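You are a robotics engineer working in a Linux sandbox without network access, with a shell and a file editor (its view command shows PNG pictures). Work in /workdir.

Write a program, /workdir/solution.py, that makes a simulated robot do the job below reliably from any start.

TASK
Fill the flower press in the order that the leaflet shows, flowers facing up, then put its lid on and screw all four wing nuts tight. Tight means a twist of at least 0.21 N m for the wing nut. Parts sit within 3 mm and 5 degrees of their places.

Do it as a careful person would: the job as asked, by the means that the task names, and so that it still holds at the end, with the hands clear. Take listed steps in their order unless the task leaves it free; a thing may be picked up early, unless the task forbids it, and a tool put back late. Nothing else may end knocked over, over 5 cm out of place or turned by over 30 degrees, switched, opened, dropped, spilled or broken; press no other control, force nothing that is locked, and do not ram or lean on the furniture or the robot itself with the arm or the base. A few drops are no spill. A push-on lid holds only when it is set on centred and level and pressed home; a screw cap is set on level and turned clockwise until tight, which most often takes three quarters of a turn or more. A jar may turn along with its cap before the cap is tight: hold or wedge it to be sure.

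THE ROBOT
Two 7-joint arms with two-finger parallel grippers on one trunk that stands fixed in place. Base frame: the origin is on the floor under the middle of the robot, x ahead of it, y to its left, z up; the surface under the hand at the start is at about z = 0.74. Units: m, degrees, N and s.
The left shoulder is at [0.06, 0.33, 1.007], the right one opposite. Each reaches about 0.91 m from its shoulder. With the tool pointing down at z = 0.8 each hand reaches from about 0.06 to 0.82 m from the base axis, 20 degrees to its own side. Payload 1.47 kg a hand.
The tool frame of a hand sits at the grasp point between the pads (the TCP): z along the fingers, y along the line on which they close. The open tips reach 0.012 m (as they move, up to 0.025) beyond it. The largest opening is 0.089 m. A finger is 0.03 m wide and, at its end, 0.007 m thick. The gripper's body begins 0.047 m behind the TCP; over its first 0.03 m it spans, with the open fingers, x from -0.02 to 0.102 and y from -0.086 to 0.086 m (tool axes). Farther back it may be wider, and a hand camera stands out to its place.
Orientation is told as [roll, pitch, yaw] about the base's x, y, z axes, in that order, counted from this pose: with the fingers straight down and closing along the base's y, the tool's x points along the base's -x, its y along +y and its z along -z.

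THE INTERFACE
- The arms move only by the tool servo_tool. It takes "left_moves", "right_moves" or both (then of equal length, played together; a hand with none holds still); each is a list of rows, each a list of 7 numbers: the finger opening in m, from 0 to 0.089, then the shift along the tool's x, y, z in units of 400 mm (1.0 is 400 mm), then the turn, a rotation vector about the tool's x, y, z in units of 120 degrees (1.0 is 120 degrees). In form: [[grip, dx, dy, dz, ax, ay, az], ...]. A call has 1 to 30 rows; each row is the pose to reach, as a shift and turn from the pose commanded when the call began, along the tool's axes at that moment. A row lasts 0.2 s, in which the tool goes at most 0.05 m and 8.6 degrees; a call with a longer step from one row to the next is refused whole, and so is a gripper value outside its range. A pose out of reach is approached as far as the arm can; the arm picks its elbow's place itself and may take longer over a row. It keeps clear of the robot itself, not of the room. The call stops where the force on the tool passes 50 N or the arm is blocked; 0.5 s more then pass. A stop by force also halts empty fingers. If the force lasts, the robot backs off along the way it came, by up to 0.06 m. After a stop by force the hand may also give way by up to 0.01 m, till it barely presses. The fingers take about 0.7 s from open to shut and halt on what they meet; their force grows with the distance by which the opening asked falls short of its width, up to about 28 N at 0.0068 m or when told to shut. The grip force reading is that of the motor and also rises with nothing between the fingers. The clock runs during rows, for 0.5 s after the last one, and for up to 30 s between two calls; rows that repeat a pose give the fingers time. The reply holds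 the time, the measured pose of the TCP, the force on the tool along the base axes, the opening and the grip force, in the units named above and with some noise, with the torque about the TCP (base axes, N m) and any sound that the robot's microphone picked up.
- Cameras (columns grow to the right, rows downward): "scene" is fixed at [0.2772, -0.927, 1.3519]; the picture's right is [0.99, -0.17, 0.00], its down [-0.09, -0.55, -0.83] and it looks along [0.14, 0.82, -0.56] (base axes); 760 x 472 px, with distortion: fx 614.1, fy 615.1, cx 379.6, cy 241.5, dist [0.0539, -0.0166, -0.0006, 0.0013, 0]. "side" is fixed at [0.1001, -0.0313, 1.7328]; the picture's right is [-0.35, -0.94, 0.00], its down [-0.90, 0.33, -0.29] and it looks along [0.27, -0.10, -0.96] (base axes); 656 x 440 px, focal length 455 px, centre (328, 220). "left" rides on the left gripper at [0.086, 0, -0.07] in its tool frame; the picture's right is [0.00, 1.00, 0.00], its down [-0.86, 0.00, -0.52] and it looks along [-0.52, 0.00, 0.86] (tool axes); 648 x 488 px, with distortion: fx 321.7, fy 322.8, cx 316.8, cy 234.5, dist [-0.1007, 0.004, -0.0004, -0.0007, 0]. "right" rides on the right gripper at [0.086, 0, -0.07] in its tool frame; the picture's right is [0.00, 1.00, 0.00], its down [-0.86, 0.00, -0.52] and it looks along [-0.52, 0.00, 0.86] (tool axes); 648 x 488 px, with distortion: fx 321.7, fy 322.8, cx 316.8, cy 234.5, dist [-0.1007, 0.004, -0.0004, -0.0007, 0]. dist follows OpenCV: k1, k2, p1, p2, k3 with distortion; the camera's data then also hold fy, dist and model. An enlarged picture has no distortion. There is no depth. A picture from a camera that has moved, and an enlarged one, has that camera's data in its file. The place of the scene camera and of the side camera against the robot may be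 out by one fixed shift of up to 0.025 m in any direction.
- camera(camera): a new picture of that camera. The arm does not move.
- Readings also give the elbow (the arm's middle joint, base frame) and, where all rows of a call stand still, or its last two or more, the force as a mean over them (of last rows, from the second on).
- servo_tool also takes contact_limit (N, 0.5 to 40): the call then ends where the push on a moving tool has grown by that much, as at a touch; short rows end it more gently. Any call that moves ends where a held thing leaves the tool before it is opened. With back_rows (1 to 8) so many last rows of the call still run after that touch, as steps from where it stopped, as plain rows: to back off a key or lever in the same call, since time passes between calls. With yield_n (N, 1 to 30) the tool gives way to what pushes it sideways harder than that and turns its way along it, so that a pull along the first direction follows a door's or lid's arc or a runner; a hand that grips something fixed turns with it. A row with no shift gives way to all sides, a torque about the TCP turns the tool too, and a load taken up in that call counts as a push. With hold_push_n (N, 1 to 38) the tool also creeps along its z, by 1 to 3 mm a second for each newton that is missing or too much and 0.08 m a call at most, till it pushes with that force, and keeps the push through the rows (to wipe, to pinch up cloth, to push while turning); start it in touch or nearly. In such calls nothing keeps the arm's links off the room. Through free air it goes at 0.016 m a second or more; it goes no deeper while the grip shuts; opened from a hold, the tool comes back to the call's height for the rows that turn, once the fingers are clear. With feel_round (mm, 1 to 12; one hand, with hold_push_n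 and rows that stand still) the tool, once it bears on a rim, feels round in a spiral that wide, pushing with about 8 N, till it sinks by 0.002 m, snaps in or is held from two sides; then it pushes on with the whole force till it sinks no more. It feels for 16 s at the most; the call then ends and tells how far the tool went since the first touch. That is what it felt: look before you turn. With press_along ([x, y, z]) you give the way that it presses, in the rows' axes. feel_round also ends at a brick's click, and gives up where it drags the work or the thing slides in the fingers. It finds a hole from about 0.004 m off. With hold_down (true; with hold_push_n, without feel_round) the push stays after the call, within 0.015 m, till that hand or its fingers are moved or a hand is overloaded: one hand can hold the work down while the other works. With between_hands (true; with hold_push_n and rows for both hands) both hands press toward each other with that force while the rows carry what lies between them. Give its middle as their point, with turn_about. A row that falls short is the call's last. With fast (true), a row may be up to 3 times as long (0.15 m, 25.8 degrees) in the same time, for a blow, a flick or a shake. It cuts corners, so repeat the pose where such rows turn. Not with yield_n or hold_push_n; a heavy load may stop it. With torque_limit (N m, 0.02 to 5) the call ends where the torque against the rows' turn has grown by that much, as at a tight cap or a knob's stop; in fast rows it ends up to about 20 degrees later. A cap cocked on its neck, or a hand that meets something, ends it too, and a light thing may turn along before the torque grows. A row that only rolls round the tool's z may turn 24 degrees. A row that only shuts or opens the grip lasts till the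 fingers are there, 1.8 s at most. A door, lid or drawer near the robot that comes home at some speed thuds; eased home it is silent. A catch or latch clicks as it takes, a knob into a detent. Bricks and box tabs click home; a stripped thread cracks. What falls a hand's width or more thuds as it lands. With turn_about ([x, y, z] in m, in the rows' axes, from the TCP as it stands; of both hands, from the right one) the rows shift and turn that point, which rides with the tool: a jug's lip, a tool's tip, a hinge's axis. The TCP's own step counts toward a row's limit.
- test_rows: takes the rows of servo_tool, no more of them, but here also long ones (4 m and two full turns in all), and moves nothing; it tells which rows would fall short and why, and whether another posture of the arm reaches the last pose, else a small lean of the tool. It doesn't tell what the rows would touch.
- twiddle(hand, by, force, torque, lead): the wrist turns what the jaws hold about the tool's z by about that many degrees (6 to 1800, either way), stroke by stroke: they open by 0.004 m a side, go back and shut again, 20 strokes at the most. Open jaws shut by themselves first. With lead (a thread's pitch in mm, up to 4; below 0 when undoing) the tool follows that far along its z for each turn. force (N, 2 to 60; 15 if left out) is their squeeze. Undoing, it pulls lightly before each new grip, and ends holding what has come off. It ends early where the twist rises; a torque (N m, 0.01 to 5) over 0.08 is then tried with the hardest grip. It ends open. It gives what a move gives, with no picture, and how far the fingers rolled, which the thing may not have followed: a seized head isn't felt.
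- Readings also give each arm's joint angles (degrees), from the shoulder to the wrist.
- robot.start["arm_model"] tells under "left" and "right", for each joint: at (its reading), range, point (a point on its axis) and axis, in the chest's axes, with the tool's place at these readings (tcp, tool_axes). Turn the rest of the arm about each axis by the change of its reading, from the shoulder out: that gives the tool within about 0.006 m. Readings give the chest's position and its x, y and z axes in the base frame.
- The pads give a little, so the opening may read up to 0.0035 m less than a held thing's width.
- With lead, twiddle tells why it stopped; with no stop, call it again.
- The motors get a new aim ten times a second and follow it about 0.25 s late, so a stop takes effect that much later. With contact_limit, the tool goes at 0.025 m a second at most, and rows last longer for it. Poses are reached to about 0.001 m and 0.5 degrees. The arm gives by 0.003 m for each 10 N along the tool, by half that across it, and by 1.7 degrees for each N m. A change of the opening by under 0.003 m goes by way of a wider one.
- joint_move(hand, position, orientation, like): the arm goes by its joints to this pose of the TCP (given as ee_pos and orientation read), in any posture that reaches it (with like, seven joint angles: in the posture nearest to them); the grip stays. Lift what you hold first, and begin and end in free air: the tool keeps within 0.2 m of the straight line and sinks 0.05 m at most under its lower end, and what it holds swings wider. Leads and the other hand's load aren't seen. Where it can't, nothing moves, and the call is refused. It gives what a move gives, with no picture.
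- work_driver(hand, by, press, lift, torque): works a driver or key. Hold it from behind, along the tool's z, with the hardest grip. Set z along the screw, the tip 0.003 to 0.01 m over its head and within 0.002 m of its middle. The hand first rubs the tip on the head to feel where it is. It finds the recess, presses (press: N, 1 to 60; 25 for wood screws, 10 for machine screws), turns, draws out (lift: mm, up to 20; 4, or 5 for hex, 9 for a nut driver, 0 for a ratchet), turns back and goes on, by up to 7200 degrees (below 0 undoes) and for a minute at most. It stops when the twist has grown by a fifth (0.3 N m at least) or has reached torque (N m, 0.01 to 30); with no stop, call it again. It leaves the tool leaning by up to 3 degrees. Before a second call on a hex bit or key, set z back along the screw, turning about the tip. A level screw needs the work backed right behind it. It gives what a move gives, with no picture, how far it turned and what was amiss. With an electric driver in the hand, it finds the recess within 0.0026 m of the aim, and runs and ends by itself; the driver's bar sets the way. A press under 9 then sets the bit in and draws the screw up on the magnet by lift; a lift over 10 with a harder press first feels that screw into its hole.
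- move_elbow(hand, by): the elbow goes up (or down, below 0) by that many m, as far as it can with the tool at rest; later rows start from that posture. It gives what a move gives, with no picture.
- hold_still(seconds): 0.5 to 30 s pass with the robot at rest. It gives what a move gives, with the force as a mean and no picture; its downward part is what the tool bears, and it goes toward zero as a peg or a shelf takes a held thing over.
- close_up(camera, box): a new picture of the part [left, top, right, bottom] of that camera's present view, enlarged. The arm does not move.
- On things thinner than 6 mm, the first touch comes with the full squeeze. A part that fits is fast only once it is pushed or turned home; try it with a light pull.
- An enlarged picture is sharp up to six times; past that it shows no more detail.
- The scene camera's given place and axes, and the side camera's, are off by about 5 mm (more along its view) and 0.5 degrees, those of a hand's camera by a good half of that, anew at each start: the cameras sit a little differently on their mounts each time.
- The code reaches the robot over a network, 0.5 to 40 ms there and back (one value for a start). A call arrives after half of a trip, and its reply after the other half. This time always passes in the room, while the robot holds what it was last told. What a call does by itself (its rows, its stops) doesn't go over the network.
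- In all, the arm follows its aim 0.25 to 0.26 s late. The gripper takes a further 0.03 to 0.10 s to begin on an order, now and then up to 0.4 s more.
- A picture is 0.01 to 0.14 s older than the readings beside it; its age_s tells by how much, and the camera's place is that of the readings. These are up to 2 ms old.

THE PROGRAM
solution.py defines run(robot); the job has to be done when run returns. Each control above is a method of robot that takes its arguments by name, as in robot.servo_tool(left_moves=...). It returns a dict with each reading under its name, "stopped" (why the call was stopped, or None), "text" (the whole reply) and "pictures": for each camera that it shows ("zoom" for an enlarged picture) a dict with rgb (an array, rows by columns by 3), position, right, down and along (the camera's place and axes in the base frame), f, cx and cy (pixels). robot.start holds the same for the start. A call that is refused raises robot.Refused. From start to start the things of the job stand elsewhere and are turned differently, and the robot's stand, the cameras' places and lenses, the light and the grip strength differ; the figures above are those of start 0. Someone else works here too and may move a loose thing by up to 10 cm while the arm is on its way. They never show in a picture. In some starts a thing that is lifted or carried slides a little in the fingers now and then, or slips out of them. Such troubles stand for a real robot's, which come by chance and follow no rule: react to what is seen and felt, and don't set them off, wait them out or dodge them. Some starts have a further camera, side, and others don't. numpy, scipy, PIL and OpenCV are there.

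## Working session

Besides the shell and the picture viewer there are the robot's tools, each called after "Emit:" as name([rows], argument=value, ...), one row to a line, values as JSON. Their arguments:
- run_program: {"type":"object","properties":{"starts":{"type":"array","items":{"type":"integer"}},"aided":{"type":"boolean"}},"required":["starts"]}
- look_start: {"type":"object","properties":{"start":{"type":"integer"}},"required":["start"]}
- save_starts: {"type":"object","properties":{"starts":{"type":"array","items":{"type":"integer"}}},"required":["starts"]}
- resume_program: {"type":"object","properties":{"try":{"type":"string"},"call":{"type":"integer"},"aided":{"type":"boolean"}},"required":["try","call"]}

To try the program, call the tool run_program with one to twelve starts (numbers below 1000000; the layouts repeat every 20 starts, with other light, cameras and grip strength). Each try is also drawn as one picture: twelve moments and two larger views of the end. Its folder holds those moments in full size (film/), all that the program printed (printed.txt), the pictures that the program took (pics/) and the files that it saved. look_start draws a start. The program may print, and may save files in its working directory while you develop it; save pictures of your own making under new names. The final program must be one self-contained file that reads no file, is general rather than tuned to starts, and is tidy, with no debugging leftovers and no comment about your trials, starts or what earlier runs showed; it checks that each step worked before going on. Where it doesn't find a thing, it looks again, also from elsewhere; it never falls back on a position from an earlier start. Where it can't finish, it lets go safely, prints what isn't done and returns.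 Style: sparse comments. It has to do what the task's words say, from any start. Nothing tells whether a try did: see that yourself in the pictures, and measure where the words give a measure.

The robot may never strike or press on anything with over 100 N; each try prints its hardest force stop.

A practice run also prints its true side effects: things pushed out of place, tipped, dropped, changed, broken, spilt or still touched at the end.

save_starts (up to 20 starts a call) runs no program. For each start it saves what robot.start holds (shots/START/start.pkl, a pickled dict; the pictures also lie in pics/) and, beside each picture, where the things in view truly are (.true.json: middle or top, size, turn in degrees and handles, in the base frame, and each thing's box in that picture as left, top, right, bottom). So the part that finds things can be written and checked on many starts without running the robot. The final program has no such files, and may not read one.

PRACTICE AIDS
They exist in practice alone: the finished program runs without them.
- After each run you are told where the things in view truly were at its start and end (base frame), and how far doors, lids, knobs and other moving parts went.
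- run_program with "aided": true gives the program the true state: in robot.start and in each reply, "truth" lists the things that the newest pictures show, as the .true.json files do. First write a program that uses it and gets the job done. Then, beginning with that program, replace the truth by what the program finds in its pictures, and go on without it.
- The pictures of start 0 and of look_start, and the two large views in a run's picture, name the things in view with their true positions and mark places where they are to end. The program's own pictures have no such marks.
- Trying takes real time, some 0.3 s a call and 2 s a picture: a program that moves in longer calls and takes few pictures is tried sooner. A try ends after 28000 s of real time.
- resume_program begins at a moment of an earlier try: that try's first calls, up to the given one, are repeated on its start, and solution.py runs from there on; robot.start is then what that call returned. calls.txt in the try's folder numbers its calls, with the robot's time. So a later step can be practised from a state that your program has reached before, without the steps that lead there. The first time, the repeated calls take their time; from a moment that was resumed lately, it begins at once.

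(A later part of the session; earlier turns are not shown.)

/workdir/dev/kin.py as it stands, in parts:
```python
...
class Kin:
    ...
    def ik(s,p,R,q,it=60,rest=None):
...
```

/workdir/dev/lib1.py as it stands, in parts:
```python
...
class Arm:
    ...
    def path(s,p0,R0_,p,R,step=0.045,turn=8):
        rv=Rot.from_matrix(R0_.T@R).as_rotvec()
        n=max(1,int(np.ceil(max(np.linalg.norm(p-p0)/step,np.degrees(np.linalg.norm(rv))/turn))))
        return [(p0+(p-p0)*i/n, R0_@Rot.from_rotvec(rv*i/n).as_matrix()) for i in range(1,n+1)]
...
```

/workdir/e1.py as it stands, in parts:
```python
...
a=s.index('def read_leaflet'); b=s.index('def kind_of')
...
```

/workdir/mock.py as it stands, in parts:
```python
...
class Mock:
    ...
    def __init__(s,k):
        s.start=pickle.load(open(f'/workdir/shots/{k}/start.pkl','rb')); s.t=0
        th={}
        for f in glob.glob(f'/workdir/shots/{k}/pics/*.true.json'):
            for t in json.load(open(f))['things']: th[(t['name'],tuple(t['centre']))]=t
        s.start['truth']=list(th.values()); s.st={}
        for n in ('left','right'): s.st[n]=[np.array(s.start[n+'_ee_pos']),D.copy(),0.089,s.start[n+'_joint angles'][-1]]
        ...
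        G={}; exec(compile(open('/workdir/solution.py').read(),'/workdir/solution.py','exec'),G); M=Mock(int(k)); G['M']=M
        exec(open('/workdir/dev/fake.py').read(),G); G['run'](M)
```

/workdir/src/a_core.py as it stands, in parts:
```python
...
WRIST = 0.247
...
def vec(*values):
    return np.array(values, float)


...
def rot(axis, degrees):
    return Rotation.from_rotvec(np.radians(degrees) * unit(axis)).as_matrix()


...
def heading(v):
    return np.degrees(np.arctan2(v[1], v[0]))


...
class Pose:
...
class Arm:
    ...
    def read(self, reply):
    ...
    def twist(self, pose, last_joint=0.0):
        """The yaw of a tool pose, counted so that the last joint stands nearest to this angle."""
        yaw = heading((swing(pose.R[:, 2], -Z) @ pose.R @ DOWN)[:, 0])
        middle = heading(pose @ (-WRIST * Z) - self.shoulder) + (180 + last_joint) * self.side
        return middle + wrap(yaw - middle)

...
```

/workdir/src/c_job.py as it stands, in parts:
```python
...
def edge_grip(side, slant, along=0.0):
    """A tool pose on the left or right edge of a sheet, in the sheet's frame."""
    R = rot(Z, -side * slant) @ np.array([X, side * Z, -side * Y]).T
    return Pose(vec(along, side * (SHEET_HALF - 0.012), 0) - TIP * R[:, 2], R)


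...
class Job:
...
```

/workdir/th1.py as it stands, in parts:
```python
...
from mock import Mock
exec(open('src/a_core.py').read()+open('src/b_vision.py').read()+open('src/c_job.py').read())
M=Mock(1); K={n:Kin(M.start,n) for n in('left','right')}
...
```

```bash
cd /workdir; cat > th2.py <<'E'
import sys; sys.path.insert(0,'/workdir'); sys.path.insert(0,'/workdir/dev')
from kin import Kin
from mock import Mock
exec(open('src/a_core.py').read()+open('src/b_vision.py').read()+open('src/c_job.py').read())
M=Mock(1); job=Job(M); a=job.left; K=Kin(M.start,'left'); K.lim[6]=(-9,9)
for c in (.45,-.2),(.45,.2),(.58,-.1),(.58,.1):
  for h in (-50,-45,-22,0,22,45):
    if h==-50: print(c); continue
    s=''
    for th in (0,30,56,90,124):
        R=rot(Y,(th if h>=0 else -th)+1e-9)@rot(Z,h+1e-9)@edge_grip(1,1e-9).R; p=vec(*c,.957)-.07*R[:,2]
        q0=np.radians([-10,20,10,100,60,80,-50]); q,ok=K.ik(p,R,q0,rest=q0); q=np.degrees(q); P=Pose(p,R)
        est=a.twist(P)-heading(P@(-WRIST*Z)-a.shoulder)-180
        s+='  | %3d: %s %4d %4d %4d (%4d)'%(th,' ' if ok else 'x',*q[4:],est)
    print('%4d'%h,s)
E
python3 th2.py
```

```text
(0.45, -0.2)
 -45   |   0:     62   98  -27 ( -18)  |  30:     53   85  -46 ( -35)  |  56:     48   66  -61 ( -44)  |  90:     48   34  -81 ( -51)  | 124:    100   -2 -146 ( -55)
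 -22   |   0:     81   76  -46 (   2)  |  30:     78   67  -68 ( -21)  |  56:     81   57  -90 ( -39)  |  90:     94   43 -126 ( -58)  | 124:    121   36 -177 ( -77)
   0   |   0:    111   64  -62 (  28)  |  30:    111   64  -33 (  58)  |  56:    111   63   -7 (  84)  |  90:    110   62   26 ( 118)  | 124:    110   61   60 ( 152)
  22   |   0:    150   58  -81 (  63)  |  30:    141   41  -40 (  86)  |  56:    120   35    1 ( 102)  |  90:     94   42   53 ( 121)  | 124:     82   58   89 ( 140)
  45   |   0:    173   68 -171 ( 106)  |  30:    172   17  -39 ( 120)  |  56:    102   -3   30 ( 124)  |  90:     51   36   97 ( 128)  | 124:     55   71  115 ( 135)
(0.45, 0.2)
 -45   |   0:     43  130  -46 ( -53)  |  30:     37  116  -71 ( -72)  |  56:     37  100  -91 ( -85)  |  90:     45   77 -118 (-103)  | 124:     63   58 -152 (-124)
 -22   |   0:     53  115  -53 ( -39)  |  30:     51  108  -80 ( -65)  |  56:     52  100 -103 ( -86)  |  90:     58   91 -136 (-112)  | 124:     67   85 -173 (-140)
   0   |   0:     65  104  -59 ( -25)  |  30:     66  105  -29 (   4)  |  56:     66  105   -4 (  30)  |  90:     66  105   29 (  64)  | 124:     66  106   63 (  98)
  22   |   0:     80   94  -64 (  -9)  |  30:     75   86  -25 (  17)  |  56:     67   85    6 (  39)  |  90:     58   91   43 (  67)  | 124:     54  102   75 (  93)
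  45   |   0:    106   79  -65 (  15)  |  30:     89   59  -11 (  37)  |  56:     68   65   24 (  55)  |  90:     46   79   60 (  76)  | 124:     39  101   86 (  94)
(0.58, -0.1)
 -45   |   0: x   37  116   -8 ( -29)  |  30: x   35  111  -30 ( -47)  |  56:     43   87  -61 ( -57)  |  90:     44   50  -89 ( -68)  | 124:     79   15 -140 ( -76)
 -22   |   0:     70   89  -34 (  -9)  |  30:     66   81  -59 ( -35)  |  56:     66   71  -83 ( -53)  |  90:     75   56 -120 ( -75)  | 124:     97   48 -166 ( -96)
   0   |   0:     92   72  -51 (  12)  |  30:     92   72  -21 (  42)  |  56:     92   72    4 (  68)  |  90:     92   71   38 ( 102)  | 124:     92   71   72 ( 136)
  22   |   0:    125   62  -67 (  40)  |  30:    114   49  -26 (  65)  |  56:     97   47   13 (  83)  |  90:     77   58   59 ( 104)  | 124:     71   75   95 ( 126)
  45   |   0:    168   57  -89 (  79)  |  30:    151   19  -47 (  95)  |  56:     80   16   39 ( 103)  |  90:     50   53   87 ( 111)  | 124:     53   91  115 ( 122)
(0.58, 0.1)
 -45   |   0: x   38  133  -11 ( -44)  |  30: x   29  125  -39 ( -62)  |  56:     39   99  -75 ( -75)  |  90:     46   67 -106 ( -89)  | 124:     76   42 -151 (-103)
 -22   |   0:     62  108  -37 ( -27)  |  30:     58  100  -64 ( -53)  |  56:     58   90  -90 ( -72)  |  90:     66   78 -126 ( -97)  | 124:     80   70 -167 (-121)
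   0   |   0:     78   92  -49 (  -9)  |  30:     78   92  -19 (  20)  |  56:     78   92    6 (  46)  |  90:     79   93   40 (  80)  | 124:     79   93   74 ( 114)
  22   |   0:    101   80  -60 (  12)  |  30:     92   71  -21 (  38)  |  56:     81   71   12 (  58)  |  90:     68   80   52 (  82)  | 124:     63   95   87 ( 107)
  45   |   0:    136   69  -71 (  46)  |  30:    114   41  -22 (  64)  |  56:     76   42   28 (  76)  |  90:     48   68   72 (  90)  | 124:     49  104  100 ( 104)
```

```bash
cd /workdir && ls && wc -l src/*.py solution.py
```

```text
build.sh
cal.pkl
cal2.pkl
dev
drops.pkl
ds.py
e1.py
e2.py
e3.py
e4.py
e5.py
ed.py
final_036.py
fv.py
lg.py
log.txt
m.py
meas.py
mkcal.py
mock.py
mockall.sh
mont.py
pics
runs
shots
show.py
solution.py
src
src_old10
src_old11
src_old12
src_old13
src_old14
src_old6
src_old7
src_old8
src_old9
start0
strip.py
summ.py
summ2.py
t1.py
t2.py
t3.py
tb.py
tb2.py
tb3.py
tb4.py
tb5.py
tc1.py
tc2.py
tdbg.py
tdbg2.py
tdbg3.py
th1.py
th2.py
tl.py
tl2.py
tn.py
tn2.py
tn3.py
tn4.py
tn5.py
to1.py
to2.py
tp0.py
tp1.py
tp2.py
tp3.py
tp4.py
tp5.py
tq1.py
tr1.py
tr2.py
ts1.py
ts2.py
tt1.py
tt2.py
tt3.py
tt4.py
tt5.py
tt6.py
tt7.py
tt8.py
tt9.py
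tu1.py
tu2.py
tu3.py
tu4.py
tu5.py
tu6.py
tu7.py
tv.py
tv1.py
tv2.py
tv3.py
tv4.py
tw1.py
tw2.py
tx1.py
tx2.py
tx3.py
tx4.py
tx5.py
tx6.py
tx7.py
tx8.py
v
   358 src/a_core.py
   427 src/b_vision.py
   971 src/c_job.py
  1729 solution.py
  3485 total
```

```bash
cd /workdir && cat src/a_core.py
```

```text
"""Fill a flower press as its leaflet shows, put its lid on and tighten the four wing nuts."""
import contextlib
import functools
import itertools

import cv2
import numpy as np
from scipy import ndimage
from scipy.optimize import least_squares, minimize
from scipy.spatial import KDTree
from scipy.spatial.transform import Rotation

X, Y, Z = np.eye(3)
DOWN = np.diag([-1.0, 1.0, -1.0])

# The robot
OPEN = 0.089
TIP, FINGER = 0.0242, 0.0067
WRIST = 0.247
REACH = 0.695
HIGH = 1.02
LENS = np.array([0.086, 0.0, -0.07])
SIGHT = np.array([-0.342, 0.0, 0.940])

# The kit
TABLE = 0.74
BOARD = 0.008
PLATE, PLATE_HALF = 0.009, 0.066
BOLT_AT, BOLT_HEIGHT = 0.053, 0.031
SHEET_HALF, CHAMFER = 0.06, 0.02
CARD, BLOTTER = 0.003, 0.002
PITCH = 0.001
TORQUE = 0.21 + 0.11  # tight, with a margin for the wrist's sensor
CORNERS = (-1, -1), (1, 1), (1, -1), (-1, 1)


class Trouble(Exception):
    """A step did not work."""


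def vec(*values):
    return np.array(values, float)


def unit(v):
    return v / np.linalg.norm(v)


def rot(axis, degrees):
    return Rotation.from_rotvec(np.radians(degrees) * unit(axis)).as_matrix()


def turn_of(R):
    return np.degrees(Rotation.from_matrix(R).as_rotvec())


def heading(v):
    return np.degrees(np.arctan2(v[1], v[0]))


def wrap(angle, period=360):
    return (angle + period / 2) % period - period / 2


def swing(a, b):
    """The least rotation that takes direction a to direction b."""
    axis = np.cross(a, b)
    if np.linalg.norm(axis) < 1e-9:
        return np.eye(3)
    return rot(axis, np.degrees(np.arctan2(np.linalg.norm(axis), a @ b)))


def tilt(pose):
    return np.degrees(np.arccos(np.clip(pose.R[2, 2], -1, 1)))


def down(yaw):
    return rot(Z, yaw) @ DOWN


class Pose:
    def __init__(self, p=(0, 0, 0), R=np.eye(3)):
        self.p, self.R = np.array(p, float), np.array(R, float)

    def __matmul__(self, other):
        if isinstance(other, Pose):
            return Pose(self @ other.p, self.R @ other.R)
        return other @ self.R.T + self.p

    def __add__(self, shift):
        return Pose(self.p + shift, self.R)

    def inverse(self):
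        return Pose(-self.R.T @ self.p, self.R.T)

    def slid(self, x, y, degrees=0.0, z=0.0):
        """The pose after a shift along its own axes and a turn about its own z."""
        return self @ Pose((x, y, z), rot(Z, degrees))

    @property
    def yaw(self):
        return heading(self.R[:, 0])


class View:
    """A picture with the pose of its camera."""

    def __init__(self, picture, correction=Pose(), balance=1.0):
        self.rgb = cv2.GaussianBlur((picture["rgb"] * balance).astype(np.float32), (0, 0), 0.7)
        axes = np.array([picture["right"], picture["down"], picture["along"]]).T
        self.given = Pose(picture["position"], Rotation.from_matrix(axes).as_matrix())
        self.camera = self.given @ correction
        self.focal = vec(picture["f"], picture.get("fy", picture["f"]))
        self.centre = vec(picture["cx"], picture["cy"])
        self.dist = picture.get("dist", np.zeros(5))

    def project(self, points, camera=None):
        local = (camera or self.camera).inverse() @ points
        x, y = np.moveaxis(local[..., :2] / np.maximum(local[..., 2:], 1e-3), -1, 0)
        k1, k2, p1, p2, k3 = self.dist
        r2 = np.minimum(x * x + y * y, 2.5)
        k = 1 + r2 * (k1 + r2 * (k2 + r2 * k3))
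        bent = [x * k + 2 * p1 * x * y + p2 * (r2 + 2 * x * x), y * k + p1 * (r2 + 2 * y * y) + 2 * p2 * x * y]
        return np.stack(bent, -1) * self.focal + self.centre

    def sample(self, pixels):
        """Colours at these pixels, NaN outside the picture."""
        return cv2.remap(self.rgb, pixels.astype(np.float32), None, cv2.INTER_LINEAR, borderValue=(np.nan,) * 3)

    def flat(self, plane, half, step):
        """The picture redrawn on a plane (rows along its x, columns along its y), with the points drawn."""
        a, b = (np.arange(-h, h + step / 2, step) for h in half)
        points = plane @ np.stack(np.meshgrid(a, b, [0.0], indexing="ij"), -1)[:, :, 0]
        return self.sample(self.project(points)), points


class Arm:
    def __init__(self, robot, name):
        self.robot, self.name = robot, name
        self.side = 1 if name == "left" else -1
        self.shoulder = np.array(robot.start["chest position"]) + vec(0.06, 0.33 * self.side, 0)
        self.correction, self.balance, self.bias, self.base = Pose(), 1.0, np.zeros(3), None
        self.read(robot.start)
        self.aim, self.opening = self.pose, OPEN

    def read(self, reply):
        R = Rotation.from_euler("xyz", reply[self.name + "_orientation"], degrees=True).as_matrix()
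        self.pose = Pose(reply[self.name + "_ee_pos"] + self.bias, R @ DOWN)
        self.width = reply[self.name + "_width"]
        self.force = np.array(reply[self.name + "_ft_force"])
        self.moment = np.array(reply[self.name + "_moment"])
        self.joints = joints = reply[self.name + "_joint angles"]
        self.last_joint, self.wound = joints[6], abs(joints[0]) > 90 or abs(joints[4]) > 135 or joints[5] < 0
        self.stopped = reply["stopped"]

    def stretch(self, pose):
        return np.linalg.norm(pose @ (-WRIST * Z) - self.shoulder)

    def twist(self, pose, last_joint=0.0):
        """The yaw of a tool pose, counted so that the last joint stands nearest to this angle."""
        yaw = heading((swing(pose.R[:, 2], -Z) @ pose.R @ DOWN)[:, 0])
        middle = heading(pose @ (-WRIST * Z) - self.shoulder) + (180 + last_joint) * self.side
        return middle + wrap(yaw - middle)

    def reaches(self, pose):
        wrist = pose @ (-WRIST * Z) - self.shoulder
        last_joint = self.twist(pose) - heading(wrist) - 180 * self.side
        clear = wrist[0] > 0.13 and min(np.hypot(wrist[0], wrist[1] + y) for y in (0, 0.66 * self.side)) > 0.2
        return self.stretch(pose) < REACH and clear and abs(last_joint) < 165

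    def within_reach(self, pose):
        """The pose, drawn toward the shoulder as far as need be."""
        return pose + max(0, self.stretch(pose) - REACH) * unit(self.shoulder - pose @ (-WRIST * Z))

    def arrived(self, distance, degrees):
        error = self.aim.inverse() @ self.pose
        return np.linalg.norm(error.p) < distance and np.linalg.norm(turn_of(error.R)) < degrees

    def wait(self, seconds):
        self.read(self.robot.hold_still(seconds=seconds))

    def play(self, steps, **limits):
        """Run through (pose, opening) steps; False if a call was stopped."""
        while steps:
            back, rows, last = self.aim.inverse(), [], np.zeros(3)
            for pose, opening in steps[:30]:
                step = back @ pose
                turn = turn_of(step.R)
                if np.linalg.norm(turn - last) > 90:
                    turn -= 360 * unit(turn)
                rows.append([float(v) for v in (opening, *step.p / 0.4, *turn / 120)])
                last = turn
            (self.aim, self.opening), steps = steps[len(rows) - 1], steps[len(rows):]
            self.read(self.robot.servo_tool(**{self.name + "_moves": rows}, **limits))
            if not self.stopped and not self.arrived(0.003, 2):
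                self.wait(1.5)
            if self.stopped or not self.arrived(0.012, 4):
                self.aim = self.pose
                return False
            # Rows count from the commanded pose, which is only known through the measured one.
            error, trust = self.aim.inverse() @ self.pose, 0.2 if self.arrived(0.0025, 2) else 0.9
            self.aim = self.aim @ Pose(trust * error.p, Rotation.from_rotvec(0.6 * turn_of(error.R), True).as_matrix())
        return True

    @staticmethod
    def line(start, goal, turn, step):
        def between(k):
            z = unit(start.R[:, 2] * (1 - k) + goal.R[:, 2] * k)
            return Pose(start.p + (goal.p - start.p) * k, swing(-Z, z) @ down(turn[0] + (turn[1] - turn[0]) * k))

        count = max(1, int(np.ceil(np.linalg.norm(goal.p - start.p) / step)))
        while True:
            poses = [between(k) for k in np.linspace(0, 1, count + 1)]
            largest = max(np.linalg.norm(turn_of(a.R.T @ b.R)) for a, b in zip(poses, poses[1:]))
            if largest < 8.4:
                return poses[1:]
            count = max(count + 1, int(count * largest / 8.4))

    def way(self, goals, step):
        poses, yaw = [self.aim], self.twist(self.aim, self.last_joint)
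        for goal in goals:
            turn = self.twist(goal) - yaw
            turn = wrap(turn) if abs(wrap(turn)) < 6 else turn
            poses += self.line(poses[-1], goal, (yaw, yaw + turn), step)
            yaw += turn
        return poses[1:]

    def attempt(self, *goals, opening=None, step=0.048, rest=0, **limits):
        opening, poses = self.opening if opening is None else opening, self.way(goals, step)
        return self.play([(pose, opening) for pose in poses + poses[-1:] * rest], **limits)

    def move(self, *goals, **options):
        if not self.attempt(*goals, **options):
            raise self.failure()

    def failure(self):
        return Trouble(f"the {self.name} arm did not get through: {self.stopped or 'out of reach'}")

    def settle(self, goal, within=0.0007, tries=5, **options):
        """Go to a pose and aim anew until the hand is measured to be there."""
        self.move(goal, rest=1, **options)
        for _ in range(tries):
            miss = self.pose.p - goal.p
            if np.linalg.norm(miss * (1, 1, 0.6)) < within:
                break
            again = Pose(self.aim.p - 0.5 * miss, goal.R)
            self.move(again + 0.002 * Z, again, rest=1)

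    def touch(self, depth, force=3, step=0.001):
        """Go down until something is met; False if nothing is."""
        self.attempt(self.aim + -depth * Z, step=step, contact_limit=force)
        return bool(self.stopped)

    def press(self, force, steps=None, **limits):
        """Push lightly along the tool, standing still or through these steps."""
        self.play(steps or [(self.aim, self.opening)] * 6, hold_push_n=force, **limits)
        self.aim = self.pose

    def grip(self, opening):
        self.play([(self.aim, opening)])

    def check_grip(self, least, most):
        if not least < self.width < most:
            self.grip(min(most + 0.02, OPEN))
            raise Trouble(f"the {self.name} hand does not hold what it should")

    def high_way(self, goal, height):
        """Poses that lead to a goal with the TCP at this height or above, as far as the arm reaches."""
        low = [pose for pose in (self.aim, goal) if pose.p[2] < height - 0.005]
        return [self.within_reach(pose + (height - pose.p[2]) * Z) for pose in low] + [goal]

    def travel(self, goal, height, **options):
        """Go to a pose by a high way; an arm that has wound itself up is unwound at the parking place."""
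        if self.wound:
            self.park()
        if not self.attempt(*self.high_way(goal, height), **options):
            if self.stopped:
                raise self.failure()
            self.park()
            self.move(*self.high_way(goal, height), **options)

    def viewpoint(self, target, eye, roll=None):
        """The tool pose that has the camera at eye, or as near as the arm reaches, looking at target.

        At roll 0 the camera is on the shoulder's side of the hand, at 180 on the far side."""
        while True:
            out = (eye - self.shoulder) * vec(1, 1, 0)
            turned = np.interp(np.linalg.norm(out), (0.3, 0.55), (60, 170)) if roll is None else roll
            R = down(heading(out) + self.side * turned)
            R = swing(R @ SIGHT, unit(target - eye)) @ R
            pose = Pose(eye - R @ LENS, R)
            if self.stretch(pose) < REACH:
                return pose
            eye = eye - 0.01 * unit(out)

    def picture(self, target=None, radius=None):
        """The whole view, or an enlarged one of the ball of this radius round the target."""
        if radius is None:
            reply = self.robot.camera(camera=self.name)
            self.lens = View(reply["pictures"][self.name])
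            self.lens.camera = self.pose.inverse() @ self.lens.camera
            return View(reply["pictures"][self.name], self.correction, self.balance)
        local = self.pose.inverse() @ target
        size = vec(*self.lens.rgb.shape[1::-1])
        half = np.minimum(self.lens.focal[0] * radius / np.linalg.norm(local - LENS) * vec(4 / 3, 1), size / 2 - 2)
        middle = np.clip(self.lens.project(local), half + 1, size - half - 1)
        box = [int(v) for v in (*(middle - half), *(middle + half))]
        reply = self.robot.close_up(camera=self.name, box=box)
        return View(reply["pictures"]["zoom"], self.correction, self.balance)

    def wake(self):
        """Take the hand to a known posture, and match its readings to the place given for its camera."""
        self.park()
        self.wait(0.5)
        self.bias = self.bias + self.picture().given.p - self.pose @ LENS

    def look(self, target, eye, radius=None, roll=None, height=0.93):
        self.travel(self.viewpoint(target, eye, roll), height, opening=OPEN, rest=2)
        return self.picture(target, radius)

    def pose_at(self, joints):
        model = self.robot.start["arm_model"][self.name]
        pose = Pose(self.robot.start["chest position"])
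        for turn, point, axis in zip(np.subtract(joints, model["at"]), model["point"], model["axis"]):
            pose = pose @ Pose(point, rot(vec(*axis), turn)) @ Pose(point).inverse()
        return pose @ Pose(model["tcp"], Rotation.from_matrix(model["tool_axes"]).as_matrix().T)

    def by_joints(self, goal, posture):
        """Go to a pose in the posture nearest to this one; False if the robot finds no way."""
        angles = Rotation.from_matrix(goal.R @ DOWN).as_euler("xyz", degrees=True)
        try:
            self.read(self.robot.joint_move(hand=self.name, position=goal.p.tolist(), orientation=angles.tolist(),
                                            like=vec(*posture).tolist()))
        except self.robot.Refused:
            return False
        self.aim = self.pose if self.stopped else goal
        return True

    def fly(self, goal, posture):
        """Go through free air to a pose, by the joints if possible, so that the arm unwinds."""
        if self.aim.p[2] < HIGH - 0.02:
            self.attempt(self.within_reach(self.aim + (HIGH - self.aim.p[2]) * Z))
            if self.stopped or self.pose.p[2] < 0.9:
                raise self.failure()
        for joints in np.linspace(self.joints, posture, 5)[1:]:
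            if self.by_joints(goal, posture):
                return
            if self.wound and self.pose_at(joints).p[2] > 0.95:
                self.by_joints(self.pose_at(joints), joints)
        self.move(goal)

    def park(self):
        place = Pose(self.shoulder + vec(0.34, 0.18 * self.side, 0.06), down(150 * self.side))
        if self.wound or np.linalg.norm(self.aim.p - place.p) > 0.01:
            self.attempt(*self.high_way(Pose(place.p, swing(self.aim.R[:, 2], -Z) @ self.aim.R), 0.98))
            if self.stopped:
                raise self.failure()
            self.fly(place, (-28, 0, 0, 110, 0, 70, -58))
```

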